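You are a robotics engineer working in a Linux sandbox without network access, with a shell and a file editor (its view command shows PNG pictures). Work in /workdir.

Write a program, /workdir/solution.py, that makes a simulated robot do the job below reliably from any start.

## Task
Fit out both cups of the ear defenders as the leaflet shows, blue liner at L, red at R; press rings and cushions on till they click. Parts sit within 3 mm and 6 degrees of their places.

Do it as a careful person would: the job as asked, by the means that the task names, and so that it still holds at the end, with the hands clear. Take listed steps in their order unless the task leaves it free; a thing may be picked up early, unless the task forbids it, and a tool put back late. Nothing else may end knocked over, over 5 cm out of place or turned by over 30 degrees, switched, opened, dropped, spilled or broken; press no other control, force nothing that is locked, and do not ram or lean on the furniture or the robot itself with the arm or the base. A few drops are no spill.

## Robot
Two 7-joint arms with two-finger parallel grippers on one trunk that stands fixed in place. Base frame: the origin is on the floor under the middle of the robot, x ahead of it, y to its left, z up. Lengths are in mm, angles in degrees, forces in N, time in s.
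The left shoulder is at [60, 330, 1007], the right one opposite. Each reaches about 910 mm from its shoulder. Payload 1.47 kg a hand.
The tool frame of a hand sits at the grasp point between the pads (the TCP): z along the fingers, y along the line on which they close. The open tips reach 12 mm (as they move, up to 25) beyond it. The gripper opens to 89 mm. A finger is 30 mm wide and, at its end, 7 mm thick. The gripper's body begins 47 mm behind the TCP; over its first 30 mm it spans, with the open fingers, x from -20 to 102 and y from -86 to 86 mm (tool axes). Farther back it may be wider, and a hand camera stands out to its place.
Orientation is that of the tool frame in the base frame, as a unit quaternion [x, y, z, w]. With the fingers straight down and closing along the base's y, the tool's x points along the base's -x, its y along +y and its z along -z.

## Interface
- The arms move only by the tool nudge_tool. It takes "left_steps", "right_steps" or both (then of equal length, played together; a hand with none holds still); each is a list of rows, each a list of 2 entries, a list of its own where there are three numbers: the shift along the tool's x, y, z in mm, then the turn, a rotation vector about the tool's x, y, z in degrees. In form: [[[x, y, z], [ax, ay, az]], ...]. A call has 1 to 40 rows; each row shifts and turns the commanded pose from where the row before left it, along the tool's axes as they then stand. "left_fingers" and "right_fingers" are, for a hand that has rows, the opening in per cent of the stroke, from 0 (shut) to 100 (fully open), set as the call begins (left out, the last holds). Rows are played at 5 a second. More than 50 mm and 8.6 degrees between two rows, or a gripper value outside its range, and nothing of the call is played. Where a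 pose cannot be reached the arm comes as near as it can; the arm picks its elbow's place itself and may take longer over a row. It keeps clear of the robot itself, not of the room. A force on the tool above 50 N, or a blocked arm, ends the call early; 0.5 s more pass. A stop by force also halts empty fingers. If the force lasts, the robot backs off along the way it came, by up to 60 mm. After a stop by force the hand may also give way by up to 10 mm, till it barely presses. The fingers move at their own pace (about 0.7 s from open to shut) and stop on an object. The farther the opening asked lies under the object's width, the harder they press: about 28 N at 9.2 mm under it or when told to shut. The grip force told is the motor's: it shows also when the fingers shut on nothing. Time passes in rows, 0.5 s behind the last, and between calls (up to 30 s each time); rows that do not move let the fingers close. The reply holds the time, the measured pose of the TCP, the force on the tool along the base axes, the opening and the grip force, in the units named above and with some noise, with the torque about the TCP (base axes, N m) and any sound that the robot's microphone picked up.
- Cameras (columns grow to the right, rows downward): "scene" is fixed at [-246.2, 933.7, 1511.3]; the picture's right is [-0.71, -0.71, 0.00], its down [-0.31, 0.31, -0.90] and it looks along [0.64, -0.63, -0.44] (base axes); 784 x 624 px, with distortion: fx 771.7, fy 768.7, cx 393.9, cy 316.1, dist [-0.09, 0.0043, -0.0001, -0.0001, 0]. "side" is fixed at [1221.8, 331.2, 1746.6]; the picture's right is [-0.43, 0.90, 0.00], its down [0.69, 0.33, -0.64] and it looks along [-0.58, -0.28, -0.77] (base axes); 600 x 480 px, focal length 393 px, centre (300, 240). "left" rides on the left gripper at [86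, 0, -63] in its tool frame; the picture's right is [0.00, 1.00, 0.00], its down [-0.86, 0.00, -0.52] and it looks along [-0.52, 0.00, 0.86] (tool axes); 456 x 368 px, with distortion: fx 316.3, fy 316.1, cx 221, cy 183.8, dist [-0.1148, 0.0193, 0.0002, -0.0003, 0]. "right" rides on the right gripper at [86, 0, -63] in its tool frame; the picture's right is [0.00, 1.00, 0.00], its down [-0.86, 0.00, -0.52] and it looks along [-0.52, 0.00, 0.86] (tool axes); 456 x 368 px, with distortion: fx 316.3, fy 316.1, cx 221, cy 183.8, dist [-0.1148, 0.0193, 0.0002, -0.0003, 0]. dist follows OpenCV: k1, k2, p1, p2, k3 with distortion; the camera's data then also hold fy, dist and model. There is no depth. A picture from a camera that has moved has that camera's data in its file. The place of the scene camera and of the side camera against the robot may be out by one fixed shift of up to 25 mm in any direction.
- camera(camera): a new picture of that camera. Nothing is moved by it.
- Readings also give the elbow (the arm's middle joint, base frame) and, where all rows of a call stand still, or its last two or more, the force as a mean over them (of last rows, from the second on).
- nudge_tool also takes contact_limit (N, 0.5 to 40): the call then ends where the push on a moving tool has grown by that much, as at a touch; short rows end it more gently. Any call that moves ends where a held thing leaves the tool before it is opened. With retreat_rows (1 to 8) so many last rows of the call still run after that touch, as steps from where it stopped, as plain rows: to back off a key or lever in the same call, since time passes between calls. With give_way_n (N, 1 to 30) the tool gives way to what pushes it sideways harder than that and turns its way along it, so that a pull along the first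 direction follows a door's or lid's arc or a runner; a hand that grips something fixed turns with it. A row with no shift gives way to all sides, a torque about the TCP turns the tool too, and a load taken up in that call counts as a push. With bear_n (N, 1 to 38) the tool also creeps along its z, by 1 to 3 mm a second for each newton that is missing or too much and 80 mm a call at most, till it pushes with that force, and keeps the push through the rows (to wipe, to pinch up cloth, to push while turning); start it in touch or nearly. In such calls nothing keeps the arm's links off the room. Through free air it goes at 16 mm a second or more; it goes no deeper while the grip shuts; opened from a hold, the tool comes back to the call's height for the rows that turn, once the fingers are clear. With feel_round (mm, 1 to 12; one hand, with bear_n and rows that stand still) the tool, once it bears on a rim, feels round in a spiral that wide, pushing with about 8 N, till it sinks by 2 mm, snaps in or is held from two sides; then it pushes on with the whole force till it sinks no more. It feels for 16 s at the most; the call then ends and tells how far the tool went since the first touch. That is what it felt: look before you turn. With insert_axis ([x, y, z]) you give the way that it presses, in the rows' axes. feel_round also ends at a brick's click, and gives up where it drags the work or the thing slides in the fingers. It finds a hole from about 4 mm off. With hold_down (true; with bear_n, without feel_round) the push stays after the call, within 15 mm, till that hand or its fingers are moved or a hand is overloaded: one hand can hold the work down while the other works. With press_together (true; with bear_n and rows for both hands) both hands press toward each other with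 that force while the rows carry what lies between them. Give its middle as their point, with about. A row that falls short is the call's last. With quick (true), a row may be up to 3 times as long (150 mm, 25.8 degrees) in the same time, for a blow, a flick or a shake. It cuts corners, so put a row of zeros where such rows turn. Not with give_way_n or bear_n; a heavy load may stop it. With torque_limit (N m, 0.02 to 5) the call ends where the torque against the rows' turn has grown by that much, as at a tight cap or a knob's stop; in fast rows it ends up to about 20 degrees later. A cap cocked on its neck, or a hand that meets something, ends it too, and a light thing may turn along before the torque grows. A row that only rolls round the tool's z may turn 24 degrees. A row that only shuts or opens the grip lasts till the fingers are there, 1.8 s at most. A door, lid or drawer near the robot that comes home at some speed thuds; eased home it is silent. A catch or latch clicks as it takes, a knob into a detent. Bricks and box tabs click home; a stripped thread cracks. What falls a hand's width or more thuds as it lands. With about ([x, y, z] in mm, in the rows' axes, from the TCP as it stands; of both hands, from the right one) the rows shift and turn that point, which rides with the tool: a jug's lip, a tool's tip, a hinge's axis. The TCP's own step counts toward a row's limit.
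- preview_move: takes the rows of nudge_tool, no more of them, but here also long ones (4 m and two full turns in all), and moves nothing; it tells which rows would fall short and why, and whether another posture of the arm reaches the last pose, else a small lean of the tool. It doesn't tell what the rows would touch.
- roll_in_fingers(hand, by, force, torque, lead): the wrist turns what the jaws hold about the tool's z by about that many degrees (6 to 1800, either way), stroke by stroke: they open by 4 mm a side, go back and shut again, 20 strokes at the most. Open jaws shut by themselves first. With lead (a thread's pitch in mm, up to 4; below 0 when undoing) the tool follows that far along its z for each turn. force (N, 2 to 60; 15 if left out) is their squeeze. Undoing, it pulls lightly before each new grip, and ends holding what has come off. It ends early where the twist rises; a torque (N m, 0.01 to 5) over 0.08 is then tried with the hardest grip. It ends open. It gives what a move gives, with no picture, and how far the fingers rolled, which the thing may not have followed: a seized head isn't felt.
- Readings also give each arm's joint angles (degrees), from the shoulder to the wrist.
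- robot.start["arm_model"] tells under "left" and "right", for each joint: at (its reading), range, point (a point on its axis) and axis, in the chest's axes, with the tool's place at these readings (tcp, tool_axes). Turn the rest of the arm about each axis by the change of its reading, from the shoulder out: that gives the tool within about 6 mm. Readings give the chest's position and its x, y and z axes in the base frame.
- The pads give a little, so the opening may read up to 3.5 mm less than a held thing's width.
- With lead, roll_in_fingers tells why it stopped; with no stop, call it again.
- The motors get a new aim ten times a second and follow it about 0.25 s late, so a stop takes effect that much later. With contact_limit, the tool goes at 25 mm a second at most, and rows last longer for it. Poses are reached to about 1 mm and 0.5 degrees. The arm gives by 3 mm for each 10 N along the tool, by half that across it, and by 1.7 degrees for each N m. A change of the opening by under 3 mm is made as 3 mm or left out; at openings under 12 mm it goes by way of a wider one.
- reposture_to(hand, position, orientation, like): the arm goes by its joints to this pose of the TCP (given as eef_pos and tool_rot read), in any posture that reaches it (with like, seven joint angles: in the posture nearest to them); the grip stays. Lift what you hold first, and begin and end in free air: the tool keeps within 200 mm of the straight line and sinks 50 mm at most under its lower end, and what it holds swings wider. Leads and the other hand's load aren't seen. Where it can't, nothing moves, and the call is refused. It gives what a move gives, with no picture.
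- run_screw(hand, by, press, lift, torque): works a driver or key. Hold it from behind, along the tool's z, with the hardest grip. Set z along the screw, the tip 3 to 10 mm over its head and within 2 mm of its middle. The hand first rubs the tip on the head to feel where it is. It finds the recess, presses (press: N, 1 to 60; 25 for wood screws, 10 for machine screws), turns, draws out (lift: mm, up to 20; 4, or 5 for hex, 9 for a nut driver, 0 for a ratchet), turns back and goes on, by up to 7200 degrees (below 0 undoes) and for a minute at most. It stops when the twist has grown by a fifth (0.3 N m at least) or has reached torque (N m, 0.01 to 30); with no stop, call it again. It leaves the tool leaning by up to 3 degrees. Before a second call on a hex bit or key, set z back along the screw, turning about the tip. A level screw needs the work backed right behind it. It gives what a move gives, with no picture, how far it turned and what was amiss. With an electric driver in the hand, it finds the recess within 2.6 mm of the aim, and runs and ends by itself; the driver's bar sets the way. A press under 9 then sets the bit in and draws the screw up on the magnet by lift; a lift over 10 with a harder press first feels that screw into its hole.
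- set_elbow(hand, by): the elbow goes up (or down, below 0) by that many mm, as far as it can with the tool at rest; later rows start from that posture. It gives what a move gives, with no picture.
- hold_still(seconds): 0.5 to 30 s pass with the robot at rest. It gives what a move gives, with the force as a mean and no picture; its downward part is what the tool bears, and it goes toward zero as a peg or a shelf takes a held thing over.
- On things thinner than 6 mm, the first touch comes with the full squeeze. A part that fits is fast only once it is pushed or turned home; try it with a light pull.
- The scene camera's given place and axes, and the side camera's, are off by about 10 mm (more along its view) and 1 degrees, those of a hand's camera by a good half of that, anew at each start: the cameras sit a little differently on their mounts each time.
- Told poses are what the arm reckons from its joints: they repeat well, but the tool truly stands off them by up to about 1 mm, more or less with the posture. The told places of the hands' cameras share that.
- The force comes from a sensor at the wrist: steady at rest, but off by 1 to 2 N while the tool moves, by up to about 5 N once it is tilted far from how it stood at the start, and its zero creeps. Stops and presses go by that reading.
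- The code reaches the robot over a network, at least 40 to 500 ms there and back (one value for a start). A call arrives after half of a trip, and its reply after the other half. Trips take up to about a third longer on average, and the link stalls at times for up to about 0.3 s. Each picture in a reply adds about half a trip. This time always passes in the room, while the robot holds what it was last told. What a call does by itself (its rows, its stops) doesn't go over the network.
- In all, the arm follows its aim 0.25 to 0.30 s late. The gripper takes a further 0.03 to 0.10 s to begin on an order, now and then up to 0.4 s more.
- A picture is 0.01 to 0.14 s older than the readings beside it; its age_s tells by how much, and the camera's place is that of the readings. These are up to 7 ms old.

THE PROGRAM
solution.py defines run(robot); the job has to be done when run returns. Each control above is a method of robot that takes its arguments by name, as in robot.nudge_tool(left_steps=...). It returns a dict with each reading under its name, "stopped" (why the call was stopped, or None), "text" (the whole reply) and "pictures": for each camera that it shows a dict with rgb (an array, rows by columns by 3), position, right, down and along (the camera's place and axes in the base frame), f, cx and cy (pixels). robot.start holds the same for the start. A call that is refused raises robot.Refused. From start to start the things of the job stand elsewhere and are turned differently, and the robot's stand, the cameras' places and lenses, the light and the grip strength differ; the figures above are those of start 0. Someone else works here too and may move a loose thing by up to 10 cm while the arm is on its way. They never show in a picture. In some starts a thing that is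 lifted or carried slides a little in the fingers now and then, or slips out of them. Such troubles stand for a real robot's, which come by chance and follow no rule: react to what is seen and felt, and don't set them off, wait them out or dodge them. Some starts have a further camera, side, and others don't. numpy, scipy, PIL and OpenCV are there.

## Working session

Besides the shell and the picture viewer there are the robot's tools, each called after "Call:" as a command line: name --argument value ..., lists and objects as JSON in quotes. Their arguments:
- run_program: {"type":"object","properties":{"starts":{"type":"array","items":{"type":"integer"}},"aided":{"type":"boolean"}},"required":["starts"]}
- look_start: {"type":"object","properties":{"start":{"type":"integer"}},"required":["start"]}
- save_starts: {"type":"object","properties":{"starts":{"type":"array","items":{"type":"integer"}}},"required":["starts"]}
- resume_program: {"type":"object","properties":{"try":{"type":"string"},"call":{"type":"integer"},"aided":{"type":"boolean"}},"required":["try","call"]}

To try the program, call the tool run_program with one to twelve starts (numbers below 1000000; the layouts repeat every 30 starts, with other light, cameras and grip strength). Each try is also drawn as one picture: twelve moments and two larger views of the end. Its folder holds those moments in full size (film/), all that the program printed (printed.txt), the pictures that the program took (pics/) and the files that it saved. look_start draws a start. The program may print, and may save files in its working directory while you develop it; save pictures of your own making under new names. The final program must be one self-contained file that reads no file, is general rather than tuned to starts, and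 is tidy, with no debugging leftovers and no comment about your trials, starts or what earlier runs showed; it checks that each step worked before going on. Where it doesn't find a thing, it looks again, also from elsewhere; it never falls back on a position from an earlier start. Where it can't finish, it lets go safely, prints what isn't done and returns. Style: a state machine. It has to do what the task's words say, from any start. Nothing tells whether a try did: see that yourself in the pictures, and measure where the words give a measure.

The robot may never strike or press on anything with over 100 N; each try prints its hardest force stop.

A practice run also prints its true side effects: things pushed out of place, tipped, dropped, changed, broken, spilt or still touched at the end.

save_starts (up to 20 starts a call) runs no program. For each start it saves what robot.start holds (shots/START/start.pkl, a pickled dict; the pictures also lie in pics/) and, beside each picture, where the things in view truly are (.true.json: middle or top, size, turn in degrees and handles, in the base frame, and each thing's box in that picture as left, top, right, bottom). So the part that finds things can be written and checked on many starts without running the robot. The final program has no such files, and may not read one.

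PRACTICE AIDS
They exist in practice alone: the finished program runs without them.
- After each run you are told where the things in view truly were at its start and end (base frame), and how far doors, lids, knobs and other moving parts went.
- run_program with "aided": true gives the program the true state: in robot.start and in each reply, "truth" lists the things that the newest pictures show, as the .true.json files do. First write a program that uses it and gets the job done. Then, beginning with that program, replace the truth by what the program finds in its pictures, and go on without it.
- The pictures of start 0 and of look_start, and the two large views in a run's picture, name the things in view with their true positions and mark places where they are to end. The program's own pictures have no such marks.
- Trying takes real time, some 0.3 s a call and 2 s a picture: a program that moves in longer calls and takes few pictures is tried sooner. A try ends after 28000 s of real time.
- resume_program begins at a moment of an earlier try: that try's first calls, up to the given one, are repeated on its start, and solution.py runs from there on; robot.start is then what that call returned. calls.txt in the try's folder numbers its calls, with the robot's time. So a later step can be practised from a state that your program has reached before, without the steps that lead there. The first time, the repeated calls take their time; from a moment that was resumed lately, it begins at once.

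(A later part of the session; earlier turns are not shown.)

View /workdir/view/side_0.png

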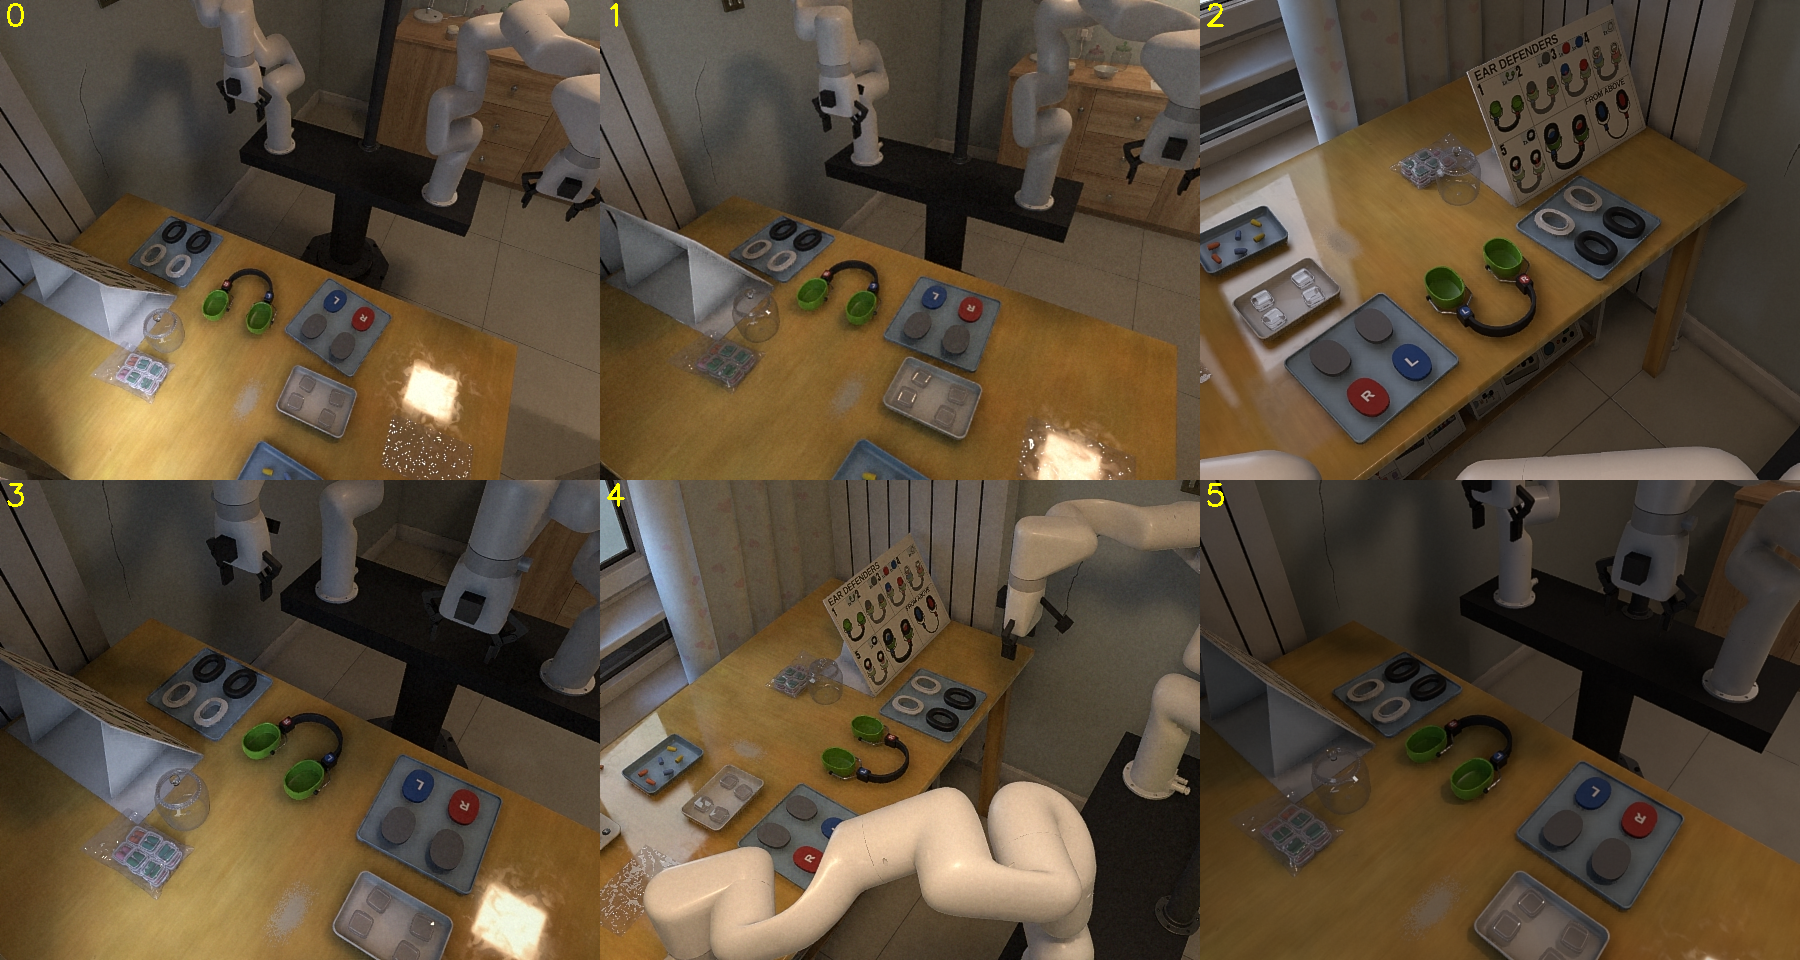

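View /workdir/view/scene_0.png

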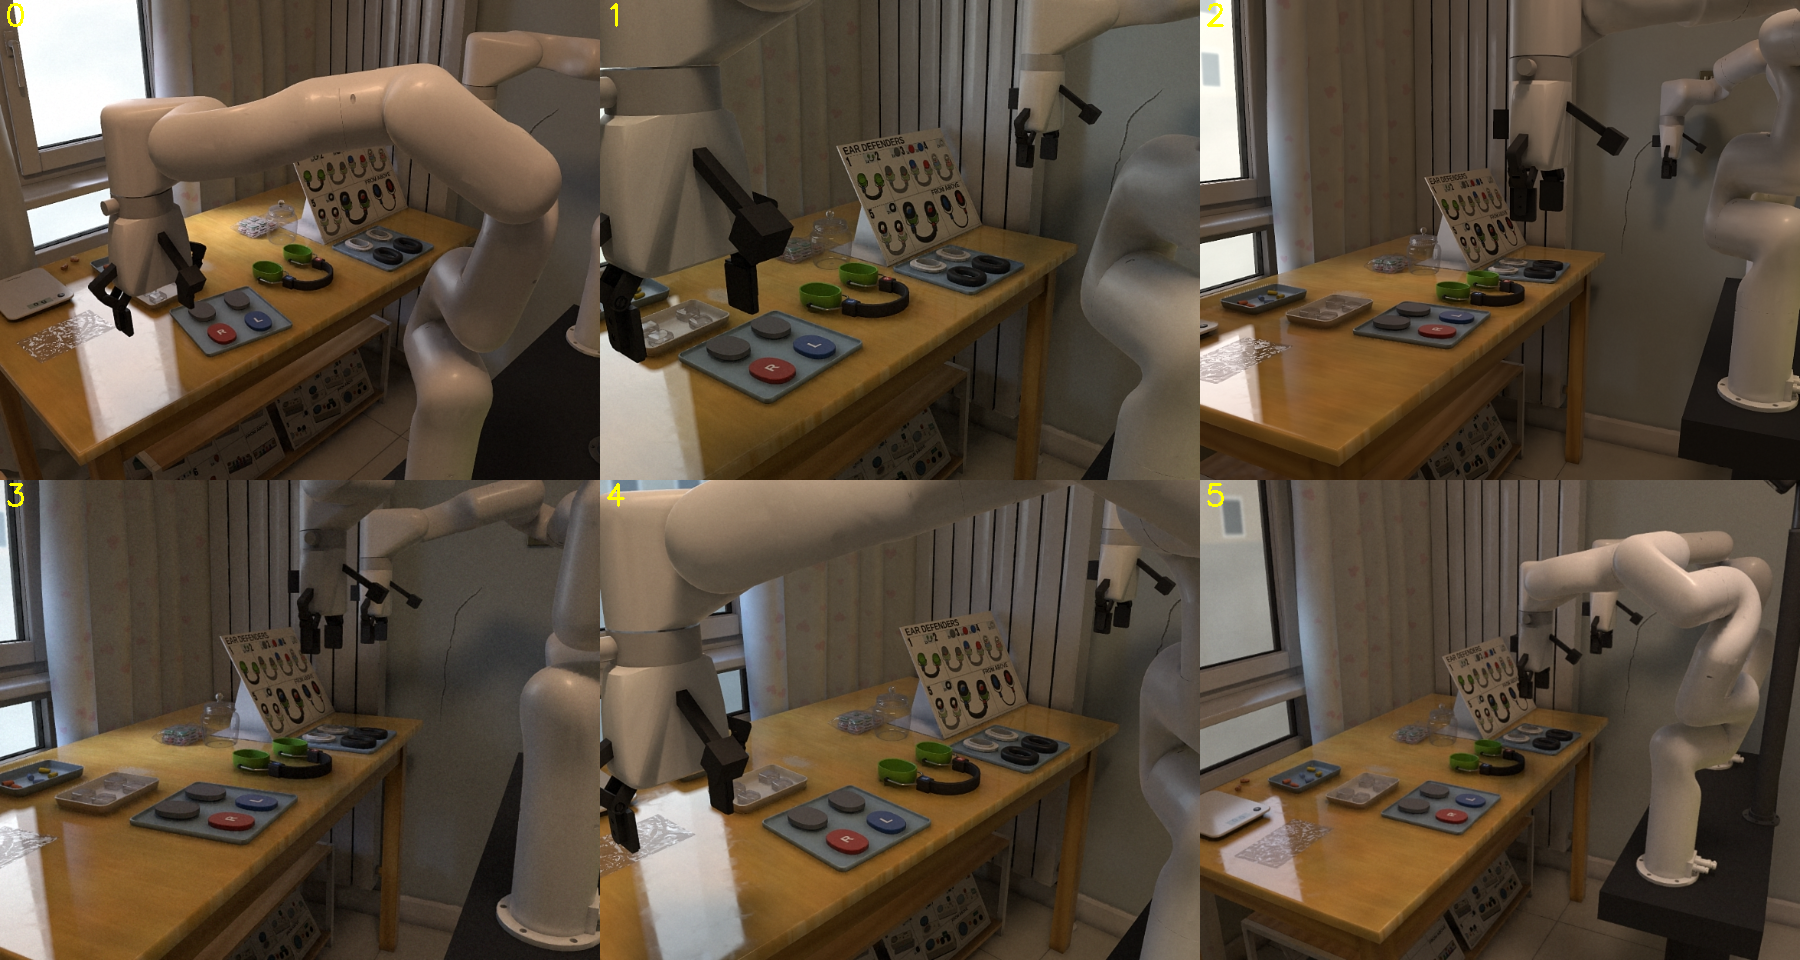

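```bash
cd /workdir; cat > tools_topview.py <<'E'
import cv2, numpy as np, pickle, sys
def project(p,P):
    d=P-np.array(p['position'])
    z=d@np.array(p['along']); x=d@np.array(p['right'])/z; y=d@np.array(p['down'])/z
    k=p.get('dist')
    if k is not None:
        r2=x*x+y*y; g=1+k[0]*r2+k[1]*r2*r2+k[4]*r2**3
        x,y=x*g+2*k[2]*x*y+k[3]*(r2+2*x*x), y*g+k[2]*(r2+2*y*y)+2*k[3]*x*y
    return np.stack([p['f']*x+p['cx'],p.get('fy',p['f'])*y+p['cy']],-1)
def top(p,x0,x1,y0,y1,z,s):
    xs=np.arange(x1,x0,-s); ys=np.arange(y1,y0,-s)
    X,Y=np.meshgrid(xs,ys,indexing='ij')
    uv=project(p,np.stack([X,Y,np.full_like(X,z)],-1)).astype(np.float32)
    return cv2.remap(p['rgb'],uv[...,0],uv[...,1],cv2.INTER_CUBIC)
if __name__=='__main__':
  for g in (0,15):
    ims=[]
    for s in range(g,g+15):
        d=pickle.load(open(f'shots/{s}/start.pkl','rb'))
        im=top(d['pictures']['side'],440,1060,-600,560,765.,2.)[...,::-1].copy()
        im=np.clip(im*(90/im.mean()),0,255).astype(np.uint8)
        cv2.putText(im,str(s),(5,25),0,1,(0,255,255),2); ims.append(im)
    cv2.imwrite(f'view/top_{g}.png',np.vstack([np.hstack(ims[i:i+3]) for i in range(0,15,3)]))
E
python3 tools_topview.py; grep -E "jar|case|sorting" truth_all.txt | cut -c1-200
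```

```text
    jar lid [855.0, -198.0, 859.0] [79.0, 79.0, 44.0] -160.0 [837.0, 881.0] 
    knobbed jar [855.0, -198.0, 800.0] [99.0, 99.0, 100.0] -160.0 [750.0, 850.0] 
    jar lid [855.0, -98.0, 859.0] [79.0, 79.0, 44.0] -160.0 [837.0, 881.0] 
    case lid [853.0, 392.0, 769.0] None None None {'handles': [[835.0, 394.0, 766.0]], 'moves': 'turns', 'axis': [0.1, 0.99, 0.0], 'pivot': [871.0, 390.0, 764.0], 'now': -0.0, 'shut_open': [0.0, 170.0
    case lid [853.0, 342.0, 769.0] None None None {'handles': [[835.0, 344.0, 766.0]], 'moves': 'turns', 'axis': [0.1, 0.99, 0.0], 'pivot': [871.0, 340.0, 764.0], 'now': -0.0, 'shut_open': [0.0, 170.0
    case lid [854.0, 422.0, 769.0] None None None {'handles': [[836.0, 419.0, 766.0]], 'moves': 'turns', 'axis': [-0.12, 0.99, 0.0], 'pivot': [872.0, 424.0, 764.0], 'now': -0.0, 'shut_open': [0.0, 170
    sorting tray [880.0, 380.0, 761.0] [170.0, 120.0, 22.0] -88.0 [750.0, 772.0] 
    spare case [853.0, 342.0, 759.0] [35.0, 35.0, 10.0] -96.0 [754.0, 764.0] 
    spare case [854.0, 422.0, 759.0] [35.0, 35.0, 10.0] -83.0 [754.0, 764.0] 
    jar lid [855.0, -148.0, 859.0] [79.0, 79.0, 44.0] -160.0 [837.0, 881.0] 
    knobbed jar [855.0, -148.0, 800.0] [99.0, 99.0, 100.0] -160.0 [750.0, 850.0] 
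    case lid [803.0, 192.0, 769.0] None None None {'handles': [[785.0, 194.0, 766.0]], 'moves': 'turns', 'axis': [0.1, 0.99, 0.0], 'pivot': [821.0, 190.0, 764.0], 'now': -0.0, 'shut_open': [0.0, 170.0
    case lid [804.0, 272.0, 769.0] None None None {'handles': [[786.0, 269.0, 766.0]], 'moves': 'turns', 'axis': [-0.12, 0.99, 0.0], 'pivot': [822.0, 274.0, 764.0], 'now': -0.0, 'shut_open': [0.0, 170
    spare case [803.0, 192.0, 759.0] [35.0, 35.0, 10.0] -96.0 [754.0, 764.0] 
```

View /workdir/view/top_0.png

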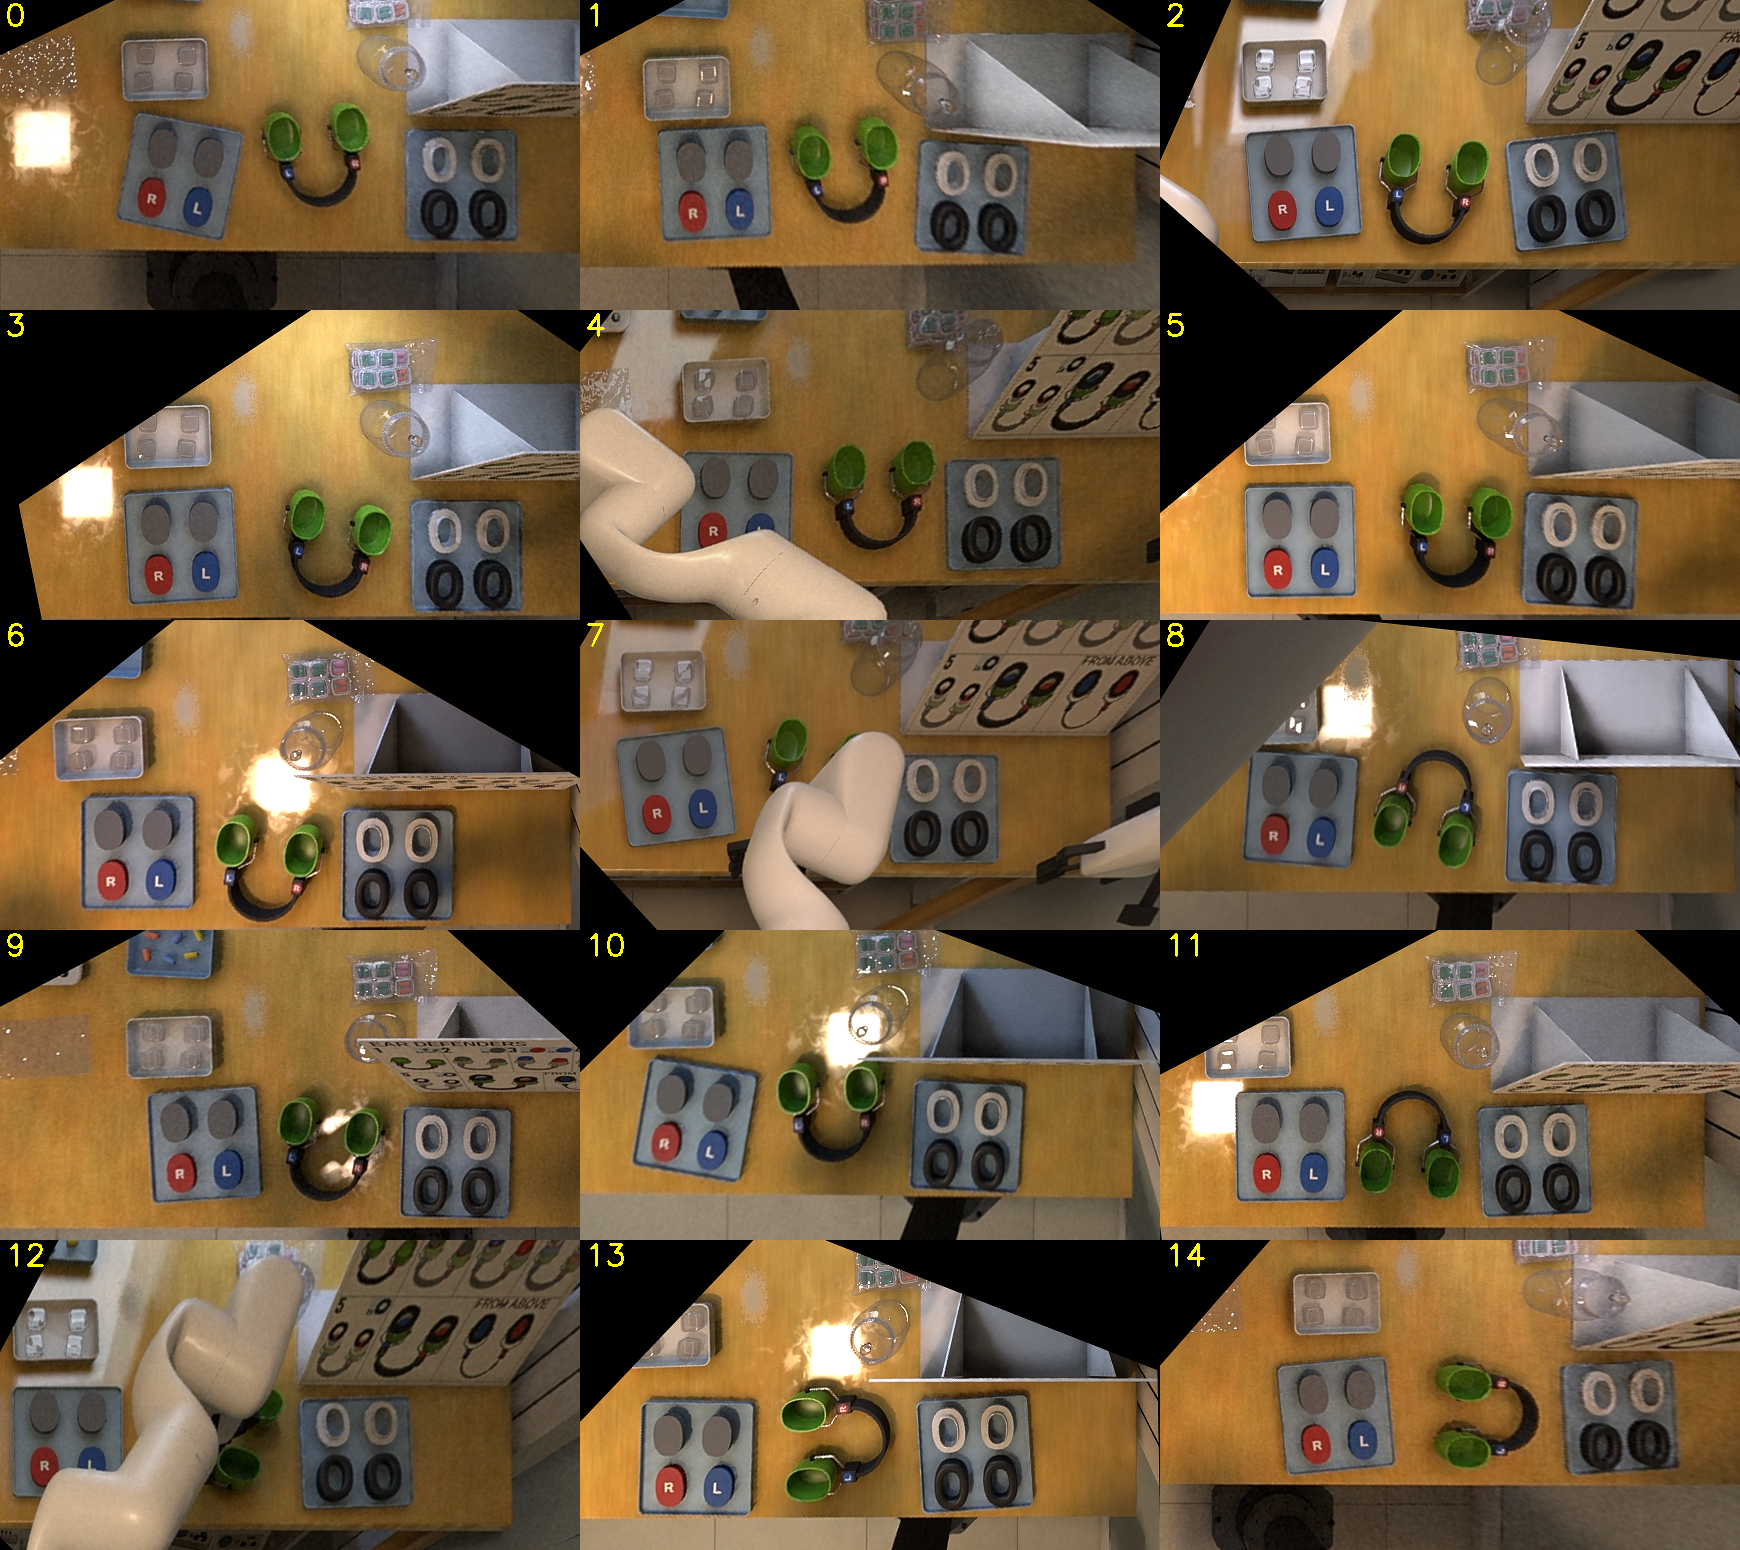

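View /workdir/view/top_15.png

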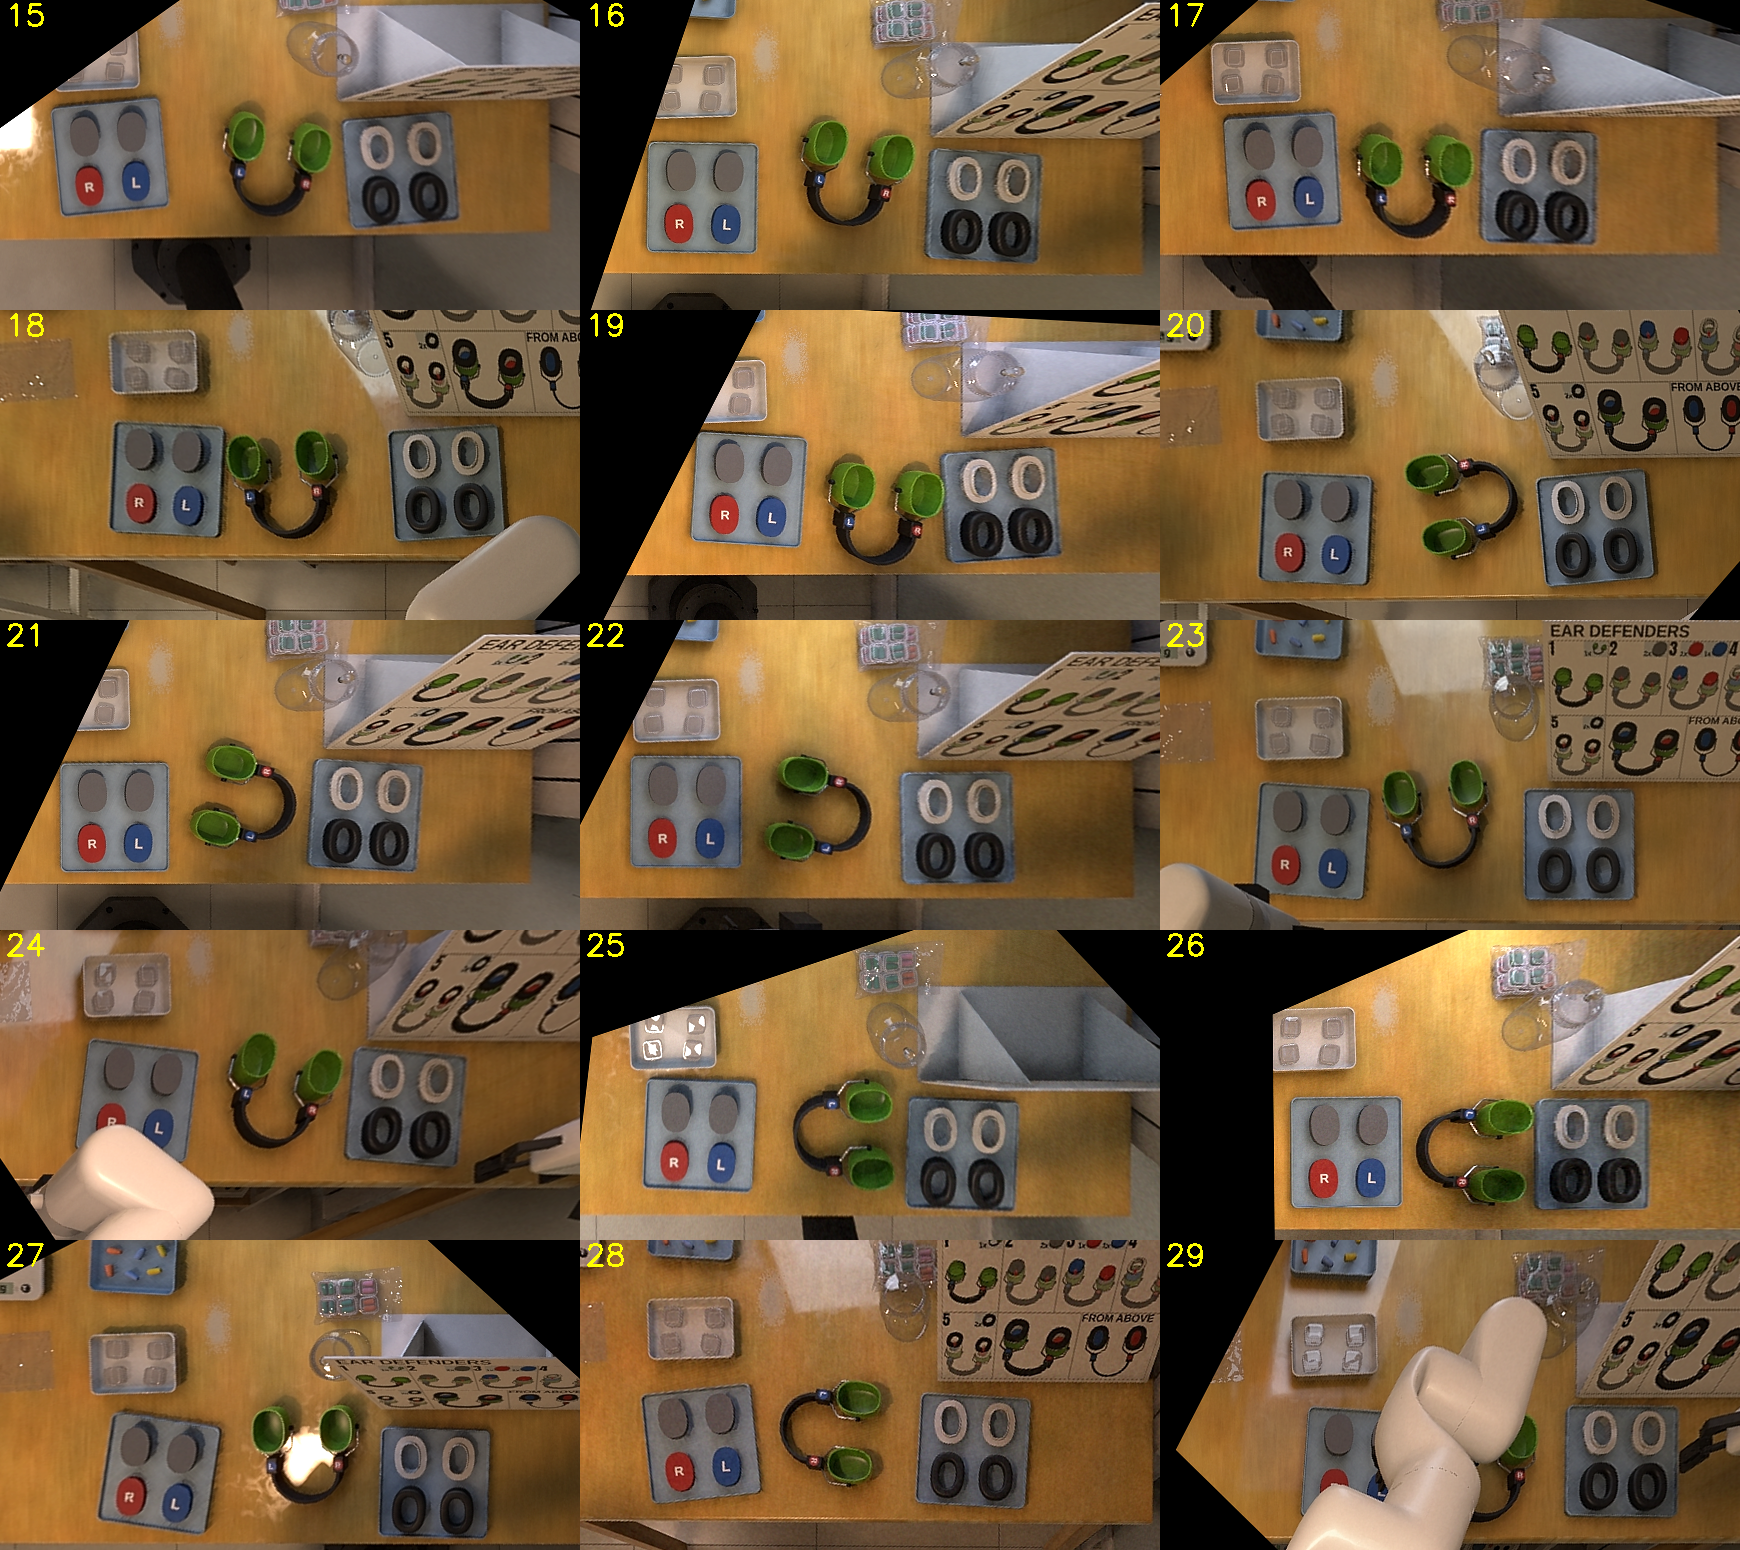

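```bash
cd /workdir; cat > lib0.py <<'E'
import math, pickle
import numpy as np
from scipy.spatial.transform import Rotation as Rot

DOWN = Rot.from_quat([0, 1, 0, 0])
def down(yaw=0., pitch=0.):
    return Rot.from_euler('z', yaw, degrees=True) * DOWN * Rot.from_euler('y', pitch, degrees=True)

class Arm:
    def __init__(s, robot, side):
        s.r = robot; s.side = side
        s.p = np.array(robot.start[side+'_eef_pos']); s.R = Rot.from_quat(robot.start[side+'_tool_rot'])
        s.last = robot.start
    def rows(s, p, R, step=45., turn=8., n=None):
        p = np.array(p, float)
        dr = (s.R.inv()*R).as_rotvec()
        if n is None:
            n = max(1, math.ceil(np.linalg.norm(p-s.p)/step), math.ceil(np.degrees(np.linalg.norm(dr))/turn))
        out = []
        for i in range(n):
            Ri = s.R*Rot.from_rotvec(dr*i/n)
            out.append([Ri.inv().apply((p-s.p)/n).tolist(), np.degrees(dr/n).tolist()])
        return out
    def go(s, p, R=None, fingers=None, step=45., still=0, **kw):
        R = s.R if R is None else R
        rows = s.rows(p, R, step) + [[[0,0,0],[0,0,0]]]*still
        a = {s.side+'_steps': rows}
        if fingers is not None: a[s.side+'_fingers'] = fingers
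        r = s.r.nudge_tool(**a, **kw)
        s.last = r
        s.p = np.array(p, float); s.R = R
        m = np.array(r[s.side+'_eef_pos'])
        e = np.degrees((Rot.from_quat(r[s.side+'_tool_rot']).inv()*R).magnitude())
        print(s.side, 't', r['clock'], 'aim', np.round(p,1), 'err', np.round(m-s.p,1), round(e,2), 'F', r[s.side+'_contact_force'], 'open', r[s.side+'_opening'], r[s.side+'_grasp_force'], 'stop', r['stopped'], list(r['pictures']))
        if r['stopped']:
            s.p = m; s.R = Rot.from_quat(r[s.side+'_tool_rot'])
        return r
E
cat lib0.py > solution.py; cat >> solution.py <<'E'
def run(robot):
    L = Arm(robot,'left'); R = Arm(robot,'right')
    T = {}
    for t in robot.start['truth']: T.setdefault(t['name'],[]).append(t)
    print(T)
    shots=[]
    def snap(a):
        r = robot.camera(camera=a.side); shots.append(r); return r
    # leaflet
    r=R.go([640,-370,960], down(0,-30)); print(r['text']); r=snap(R); print(r['text'])
    R.go([740,-260,990], down(0,-30)); snap(R)
    R.go([740,-460,990], down(0,-30)); snap(R)
    R.go([720,-260,880], down(0,-30)); snap(R)
    R.go([720,-460,880], down(0,-30)); snap(R)
    for name in ('clamp ring','ear cushion'):
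        c = np.array(max(T[name],key=lambda t:t['centre'][1])['centre'])
        R.go(c+[0,0,90], down(0)); snap(R)
        R.go(c+[20,0,45], down(0)); snap(R)
        R.go(c+[-25,0,35], down(0,-40)); snap(R)
    R.go([450,-350,1000], down(0))
    c = np.array(T['ear defenders'][0]['centre'])
    L.go([450,300,1000], down(0)); snap(L)
    L.go(c+[0,0,220], down(0)); snap(L)
    L.go(c+[0,0,120], down(0)); snap(L)
    L.go(c+[60,65,60], down(0)); snap(L)
    L.go(c+[60,65,60], down(-60)); snap(L)
    L.go(c+[60,65,60], down(-60,-30)); snap(L)
    for name in ('damper pad','cup liner'):
        c = np.array(min(T[name],key=lambda t:t['centre'][1])['centre'])
        L.go(c+[0,0,90], down(0)); snap(L)
        L.go(c+[20,0,45], down(0)); snap(L)
        L.go(c+[-25,0,35], down(0,-40)); snap(L)
    L.go([450,300,1000], down(0))
    pickle.dump(shots,open('shots.pkl','wb'))
E
```

```text
(no output)
```

Call:
run_program --starts '[2]' --aided true

```text
start 2: the program ran to its end; ended at 63 s after 48 calls; force stops 0; side effects: none; picture: runs/003_start2/film.png
truly, at the start (base frame, mm): ear defenders middle [690.0, 40.0, 768.0], turned -97.0 degrees; damper pad middle [762.0, 339.0, 762.0], turned -81.0 degrees; cup liner middle [666.0, 238.0, 759.0], turned -88.0 degrees; damper pad middle [770.0, 246.0, 762.0], turned -88.0 degrees; cup liner middle [659.0, 331.0, 759.0], turned -82.0 degrees; clamp ring middle [745.0, -183.0, 762.0], turned -81.0 degrees; ear cushion middle [640.0, -194.0, 763.0], turned -86.0 degrees; clamp ring middle [756.0, -278.0, 762.0], turned -86.0 degrees; ear cushion middle [651.0, -290.0, 763.0], turned -82.0 degrees; ceiling light switch middle [279.0, -698.0, 1302.0], turned to -6.0 degrees (shut -6.0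, open 6.0)
truly, at the end (base frame, mm): ear defenders middle [777.0, 35.0, 768.0], turned -99.0 degrees; damper pad middle [762.0, 339.0, 762.0], turned -81.0 degrees; cup liner middle [666.0, 238.0, 759.0], turned -88.0 degrees; damper pad middle [770.0, 246.0, 762.0], turned -88.0 degrees; cup liner middle [659.0, 331.0, 759.0], turned -82.0 degrees; clamp ring middle [745.0, -183.0, 762.0], turned -81.0 degrees; ear cushion middle [640.0, -194.0, 763.0], turned -86.0 degrees; clamp ring middle [756.0, -278.0, 762.0], turned -86.0 degrees; ear cushion middle [651.0, -290.0, 763.0], turned -82.0 degrees; cushion tray middle [698.0, -236.0, 755.0], turned -84.0 degrees; foam tray middle [714.0, 288.0, 755.0], turned -85.0 degrees
truly, parts that move: ceiling light switch turns from -6 (shut) to 6 (open) degrees: -6 at the start, -6 to -6 on the way, -6 at the end; case lid turns from 0 (shut) to 170 (open) degrees: -0 at the start, -0 to -0 on the way, -0 at the end; case lid turns from 0 (shut) to 170 (open) degrees: -0 at the start, -0 to -0 on the way, -0 at the end; case lid turns from 0 (shut) to 170 (open) degrees: -0 at the start, -0 to -0 on the way, -0 at the end; case lid turns from 0 (shut) to 170 (open) degrees: -0 at the start, -0 to -0 on the way, -0 at the end
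8.8 0.0 stop None []
right t 7.6 aim [ 740 -460  990] err [0.4 1.  0.2] 0.26 F [0.0, 0.9, -0.4] open 88.8 0.0 stop None []
right t 10.2 aim [ 720 -260  880] err [-0.7  0.4 -0.3] 0.12 F [0.0, 1.3, -0.6] open 88.8 0.0 stop None []
right t 12.4 aim [ 720 -460  880] err [-0.1  0.4  0.5] 0.38 F [0.2, 0.4, -0.2] open 88.8 0.1 stop None []
right t 15.9 aim [ 745. -183.  852.] err [ 0.2 -1.3 -0.5] 0.11 F [-0.7, 0.0, 0.2] open 88.8 0.0 stop None []
right t 17.8 aim [ 765. -183.  807.] err [-2.7 -1.1  3.9] 0.28 F [-0.4, 1.0, 0.7] open 88.8 0.0 stop None []
right t 20.9 aim [ 720. -183.  797.] err [-3.8 -0.4  3.4] 0.35 F [0.5, -0.3, -0.8] open 88.8 0.1 stop None []
right t 23.4 aim [ 640. -194.  853.] err [-3.2  0.   2.9] 0.41 F [-0.3, -0.2, 0.2] open 88.8 0.1 stop None []
right t 25.1 aim [ 660. -194.  808.] err [-3.5  0.1  3.7] 0.28 F [-0.6, -0.4, 0.4] open 88.8 0.0 stop None []
right t 27.5 aim [ 615. -194.  798.] err [-3.5 -0.5  3.4] 0.24 F [0.3, -0.2, -0.5] open 88.8 0.1 stop None []
right t 30.2 aim [ 450 -350 1000] err [-3.8 -0.7  2.7] 0.71 F [-0.2, 0.3, 0.5] open 88.8 0.2 stop None []
left t 33.4 aim [ 450  300 1000] err [-0.6  0.5 -0.1] 0.0 F [0.1, 0.0, 0.0] open 88.8 0.1 stop None []
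left t 36.5 aim [690.  40. 988.] err [-38.   39.1   1.3] 0.56 F [0.0, -0.4, -0.2] open 88.8 0.1 stop None []
left t 39.1 aim [690.  40. 888.] err [-37.2  39.4   1.5] 0.36 F [0.4, 0.1, 0.1] open 88.8 0.1 stop None []
left t 41.1 aim [750. 105. 828.] err [-37.3  39.4   1.6] 0.38 F [1.0, 0.1, 0.3] open 88.8 0.0 stop None []
left t 43.9 aim [750. 105. 828.] err [-37.4  38.9   1.6] 0.26 F [0.1, -0.3, 0.0] open 88.8 0.1 stop None []
left t 46.1 aim [750. 105. 828.] err [-37.4  38.7   1.7] 0.39 F [0.1, -0.3, -0.1] open 88.8 0.1 stop None []
left t 49.3 aim [770. 246. 852.] err [-37.1  38.1   2.1] 0.43 F [0.4, -0.5, 0.1] open 88.8 0.0 stop None []
left t 51.0 aim [790. 246. 807.] err [-37.   38.6   1.6] 0.43 F [0.3, -0.1, 0.0] open 88.8 0.0 stop None []
left t 53.4 aim [745. 246. 797.] err [-37.7  39.6   1.9] 0.18 F [0.4, -0.1, 0.0] open 88.8 0.0 stop None []
left t 55.9 aim [666. 238. 849.] err [-37.   39.4   2.3] 0.26 F [0.3, -0.1, -0.3] open 88.8 0.1 stop None []
left t 57.5 aim [686. 238. 804.] err [-37.1  40.1   1.8] 0.28 F [-0.1, 0.1, 0.0] open 88.8 0.2 stop None []
left t 59.7 aim [641. 238. 794.] err [-37.2  39.5   1.8] 0.54 F [0.4, 0.0, 0.1] open 88.8 0.0 stop None []
left t 62.4 aim [ 450  300 1000] err [-37.6  41.1   2.4] 0.46 F [-0.1, -0.1, -0.1] open 88.8 0.0 stop None []
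```

```bash
cd /workdir; ls -R runs/003_start2 | head -90; cat runs/003_start2/printed.txt | cut -c1-400 | head -60; cat runs/003_start2/calls.txt | cut -c1-200 | head -50
```

```text
runs/003_start2:
calls.txt
film
film.png
pics
printed.txt
shots.pkl
solution.py

runs/003_start2/film:
00_0s.png
01_5s.png
02_11s.png
03_16s.png
04_21s.png
05_28s.png
06_39s.png
07_44s.png
08_49s.png
09_56s.png
10_62s.png
11_63s.png

runs/003_start2/pics:
000_left.json
000_left.png
000_right.json
000_right.png
000_scene.json
000_scene.png
000_side.json
000_side.png
002_right.json
002_right.png
005_right.json
005_right.png
007_right.json
007_right.png
009_right.json
009_right.png
012_right.json
012_right.png
015_right.json
015_right.png
017_right.json
017_right.png
019_right.json
019_right.png
022_right.json
022_right.png
024_right.json
024_right.png
027_right.json
027_right.png
031_left.json
031_left.png
033_left.json
033_left.png
036_left.json
036_left.png
038_left.json
038_left.png
040_left.json
040_left.png
043_left.json
043_left.png
046_left.json
046_left.png
048_left.json
048_left.png
050_left.json
050_left.png
053_left.json
053_left.png
055_left.json
055_left.png
057_left.json
057_left.png
{'ear defenders': [{'name': 'ear defenders', 'centre': [690.0, 40.0, 768.0], 'size': [210.0, 193.0, 36.0], 'yaw': -97.0, 'tilt': 0, 'foot_top_z': [750.0, 786.0]}], 'damper pad': [{'name': 'damper pad', 'centre': [762.0, 339.0, 762.0], 'size': [56.0, 78.0, 16.0], 'yaw': -81.0, 'tilt': 0, 'foot_top_z': [754.0, 770.0]}, {'name': 'damper pad', 'centre': [770.0, 246.0, 762.0], 'size': [56.0, 78.0, 16.0
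right t 3.1 aim [ 640 -370  960] err [-0.1 -1.6  0.4] 0.23 F [0.1, -0.3, -0.3] open 88.8 0.1 stop None []
clock: 3.1
left_eef_pos: [341.5, 615.1, 1065.6]
left_tool_rot: [0.0, 1.0, 0.0, 0.0]
left_contact_force: [0.4, -0.1, 0.1]
left_moment: [0.01, 0.06, -0.01]
left_opening: 88.8
left_grasp_force: 0.0
left_joint angles: [-54.4, -15.4, 7.8, 116.5, 2.1, 78.8, 132.7]
left_elbow: [49.9, 303.9, 1302.8]
right_eef_pos: [639.9, -371.6, 960.4]
right_tool_rot: [0.0, 0.966, 0.002, 0.259]
right_contact_force: [0.1, -0.3, -0.3]
right_moment: [0.04, 0.0, 0.02]
right_opening: 88.8
right_grasp_force: 0.1
right_joint angles: [-26.9, 5.6, 22.7, 124.3, 1.2, 20.6, 174.2]
right_elbow: [138.0, -347.1, 1294.0]
right joints allow a turn about the tool's z of: [0.0, -360.0]
chest position: [0.0, 0.1, 1007.0]
chest axes: [[1.0, 0.0, 0.0], [0.0, 1.0, 0.0], [0.0, 0.0, 1.0]]
taken
right t 5.4 aim [ 740 -260  990] err [-0.5  0.   0.1] 0.19 F [-0.3, 0.2, -1.0] open 88.8 0.0 stop None []
right t 7.6 aim [ 740 -460  990] err [0.4 1.  0.2] 0.26 F [0.0, 0.9, -0.4] open 88.8 0.0 stop None []
right t 10.2 aim [ 720 -260  880] err [-0.7  0.4 -0.3] 0.12 F [0.0, 1.3, -0.6] open 88.8 0.0 stop None []
right t 12.4 aim [ 720 -460  880] err [-0.1  0.4  0.5] 0.38 F [0.2, 0.4, -0.2] open 88.8 0.1 stop None []
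right t 15.9 aim [ 745. -183.  852.] err [ 0.2 -1.3 -0.5] 0.11 F [-0.7, 0.0, 0.2] open 88.8 0.0 stop None []
right t 17.8 aim [ 765. -183.  807.] err [-2.7 -1.1  3.9] 0.28 F [-0.4, 1.0, 0.7] open 88.8 0.0 stop None []
right t 20.9 aim [ 720. -183.  797.] err [-3.8 -0.4  3.4] 0.35 F [0.5, -0.3, -0.8] open 88.8 0.1 stop None []
right t 23.4 aim [ 640. -194.  853.] err [-3.2  0.   2.9] 0.41 F [-0.3, -0.2, 0.2] open 88.8 0.1 stop None []
right t 25.1 aim [ 660. -194.  808.] err [-3.5  0.1  3.7] 0.28 F [-0.6, -0.4, 0.4] open 88.8 0.0 stop None []
right t 27.5 aim [ 615. -194.  798.] err [-3.5 -0.5  3.4] 0.24 F [0.3, -0.2, -0.5] open 88.8 0.1 stop None []
right t 30.2 aim [ 450 -350 1000] err [-3.8 -0.7  2.7] 0.71 F [-0.2, 0.3, 0.5] open 88.8 0.2 stop None []
left t 33.4 aim [ 450  300 1000] err [-0.6  0.5 -0.1] 0.0 F [0.1, 0.0, 0.0] open 88.8 0.1 stop None []
left t 36.5 aim [690.  40. 988.] err [-38.   39.1   1.3] 0.56 F [0.0, -0.4, -0.2] open 88.8 0.1 stop None []
left t 39.1 aim [690.  40. 888.] err [-37.2  39.4   1.5] 0.36 F [0.4, 0.1, 0.1] open 88.8 0.1 stop None []
left t 41.1 aim [750. 105. 828.] err [-37.3  39.4   1.6] 0.38 F [1.0, 0.1, 0.3] open 88.8 0.0 stop None []
left t 43.9 aim [750. 105. 828.] err [-37.4  38.9   1.6] 0.26 F [0.1, -0.3, 0.0] open 88.8 0.1 stop None []
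left t 46.1 aim [750. 105. 828.] err [-37.4  38.7   1.7] 0.39 F [0.1, -0.3, -0.1] open 88.8 0.1 stop None []
left t 49.3 aim [770. 246. 852.] err [-37.1  38.1   2.1] 0.43 F [0.4, -0.5, 0.1] open 88.8 0.0 stop None []
left t 51.0 aim [790. 246. 807.] err [-37.   38.6   1.6] 0.43 F [0.3, -0.1, 0.0] open 88.8 0.0 stop None []
left t 53.4 aim [745. 246. 797.] err [-37.7  39.6   1.9] 0.18 F [0.4, -0.1, 0.0] open 88.8 0.0 stop None []
left t 55.9 aim [666. 238. 849.] err [-37.   39.4   2.3] 0.26 F [0.3, -0.1, -0.3] open 88.8 0.1 stop None []
left t 57.5 aim [686. 238. 804.] err [-37.1  40.1   1.8] 0.28 F [-0.1, 0.1, 0.0] open 88.8 0.2 stop None []
left t 59.7 aim [641. 238. 794.] err [-37.2  39.5   1.8] 0.54 F [0.4, 0.0, 0.1] open 88.8 0.0 stop None []
left t 62.4 aim [ 450  300 1000] err [-37.6  41.1   2.4] 0.46 F [-0.1, -0.1, -0.1] open 88.8 0.0 stop None []
1 3.1 s nudge_tool
2 3.4 s camera
3 5.4 s nudge_tool
4 5.7 s camera
5 7.6 s nudge_tool
6 7.9 s camera
7 10.2 s nudge_tool
8 10.5 s camera
9 12.4 s nudge_tool
10 12.8 s camera
11 15.9 s nudge_tool
12 16.2 s camera
13 17.8 s nudge_tool
14 18.1 s camera
15 20.9 s nudge_tool
16 21.2 s camera
17 23.4 s nudge_tool
18 23.7 s camera
19 25.1 s nudge_tool
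20 25.4 s camera
21 27.5 s nudge_tool
22 27.8 s camera
23 30.2 s nudge_tool
24 33.4 s nudge_tool
25 33.7 s camera
26 36.5 s nudge_tool
27 36.8 s camera
28 39.1 s nudge_tool
29 39.4 s camera
30 41.1 s nudge_tool
31 41.4 s camera
32 43.9 s nudge_tool
33 44.2 s camera
34 46.1 s nudge_tool
35 46.6 s camera
36 49.3 s nudge_tool
37 49.6 s camera
38 51.0 s nudge_tool
39 51.2 s camera
40 53.4 s nudge_tool
41 53.6 s camera
42 55.9 s nudge_tool
43 56.1 s camera
44 57.5 s nudge_tool
45 57.7 s camera
46 59.7 s nudge_tool
47 60.0 s camera
48 62.4 s nudge_tool
```

View /workdir/runs/003_start2/film.png

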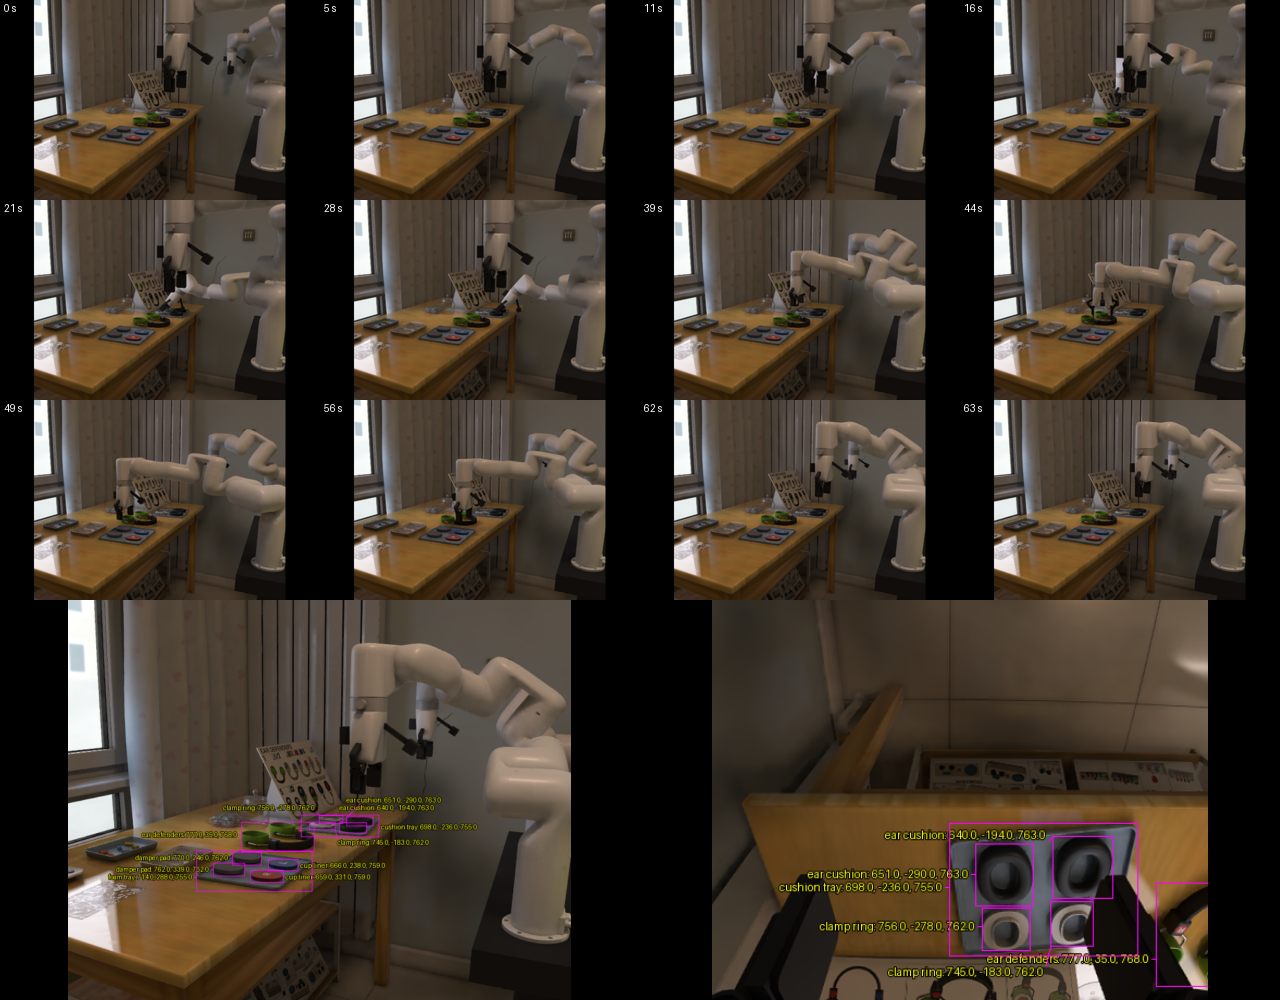

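```bash
cd /workdir; cat > mont.py <<'E'
import cv2, numpy as np, sys
def mont(files,out,cols=3,scale=1.5,rot=False,gain=True):
    ims=[]
    for f in files:
        im=cv2.imread(f) if isinstance(f,str) else f
        if rot: im=im[::-1,::-1].copy()
        im=cv2.resize(im,None,fx=scale,fy=scale,interpolation=cv2.INTER_CUBIC)
        if gain: im=(255*(im/255.)**0.7).astype(np.uint8)
        if isinstance(f,str): cv2.putText(im,f.split('/')[-1][:-4],(5,18),0,.6,(0,255,255),1)
        ims.append(im)
    H=max(i.shape[0] for i in ims); W=max(i.shape[1] for i in ims)
    ims=[cv2.copyMakeBorder(i,0,H-i.shape[0],0,W-i.shape[1],0) for i in ims]
    while len(ims)%cols: ims.append(np.zeros_like(ims[0]))
    cv2.imwrite(out,np.vstack([np.hstack(ims[i:i+cols]) for i in range(0,len(ims),cols)]))
if __name__=='__main__':
    mont(sys.argv[5:],sys.argv[1],int(sys.argv[2]),float(sys.argv[3]),sys.argv[4]=='r')
E
P=runs/003_start2/pics; python3 mont.py view/a.png 2 2 r $P/005_right.png $P/007_right.png $P/009_right.png $P/012_right.png;  python3 mont.py view/b.png 3 1.4 n $P/{015,017,019,022,024,027}_right.png; python3 mont.py view/c.png 3 1.2 n $P/{031,033,036,038,040,043,046,048,050,053,055,057}_left.png
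```

```text
(no output)
```

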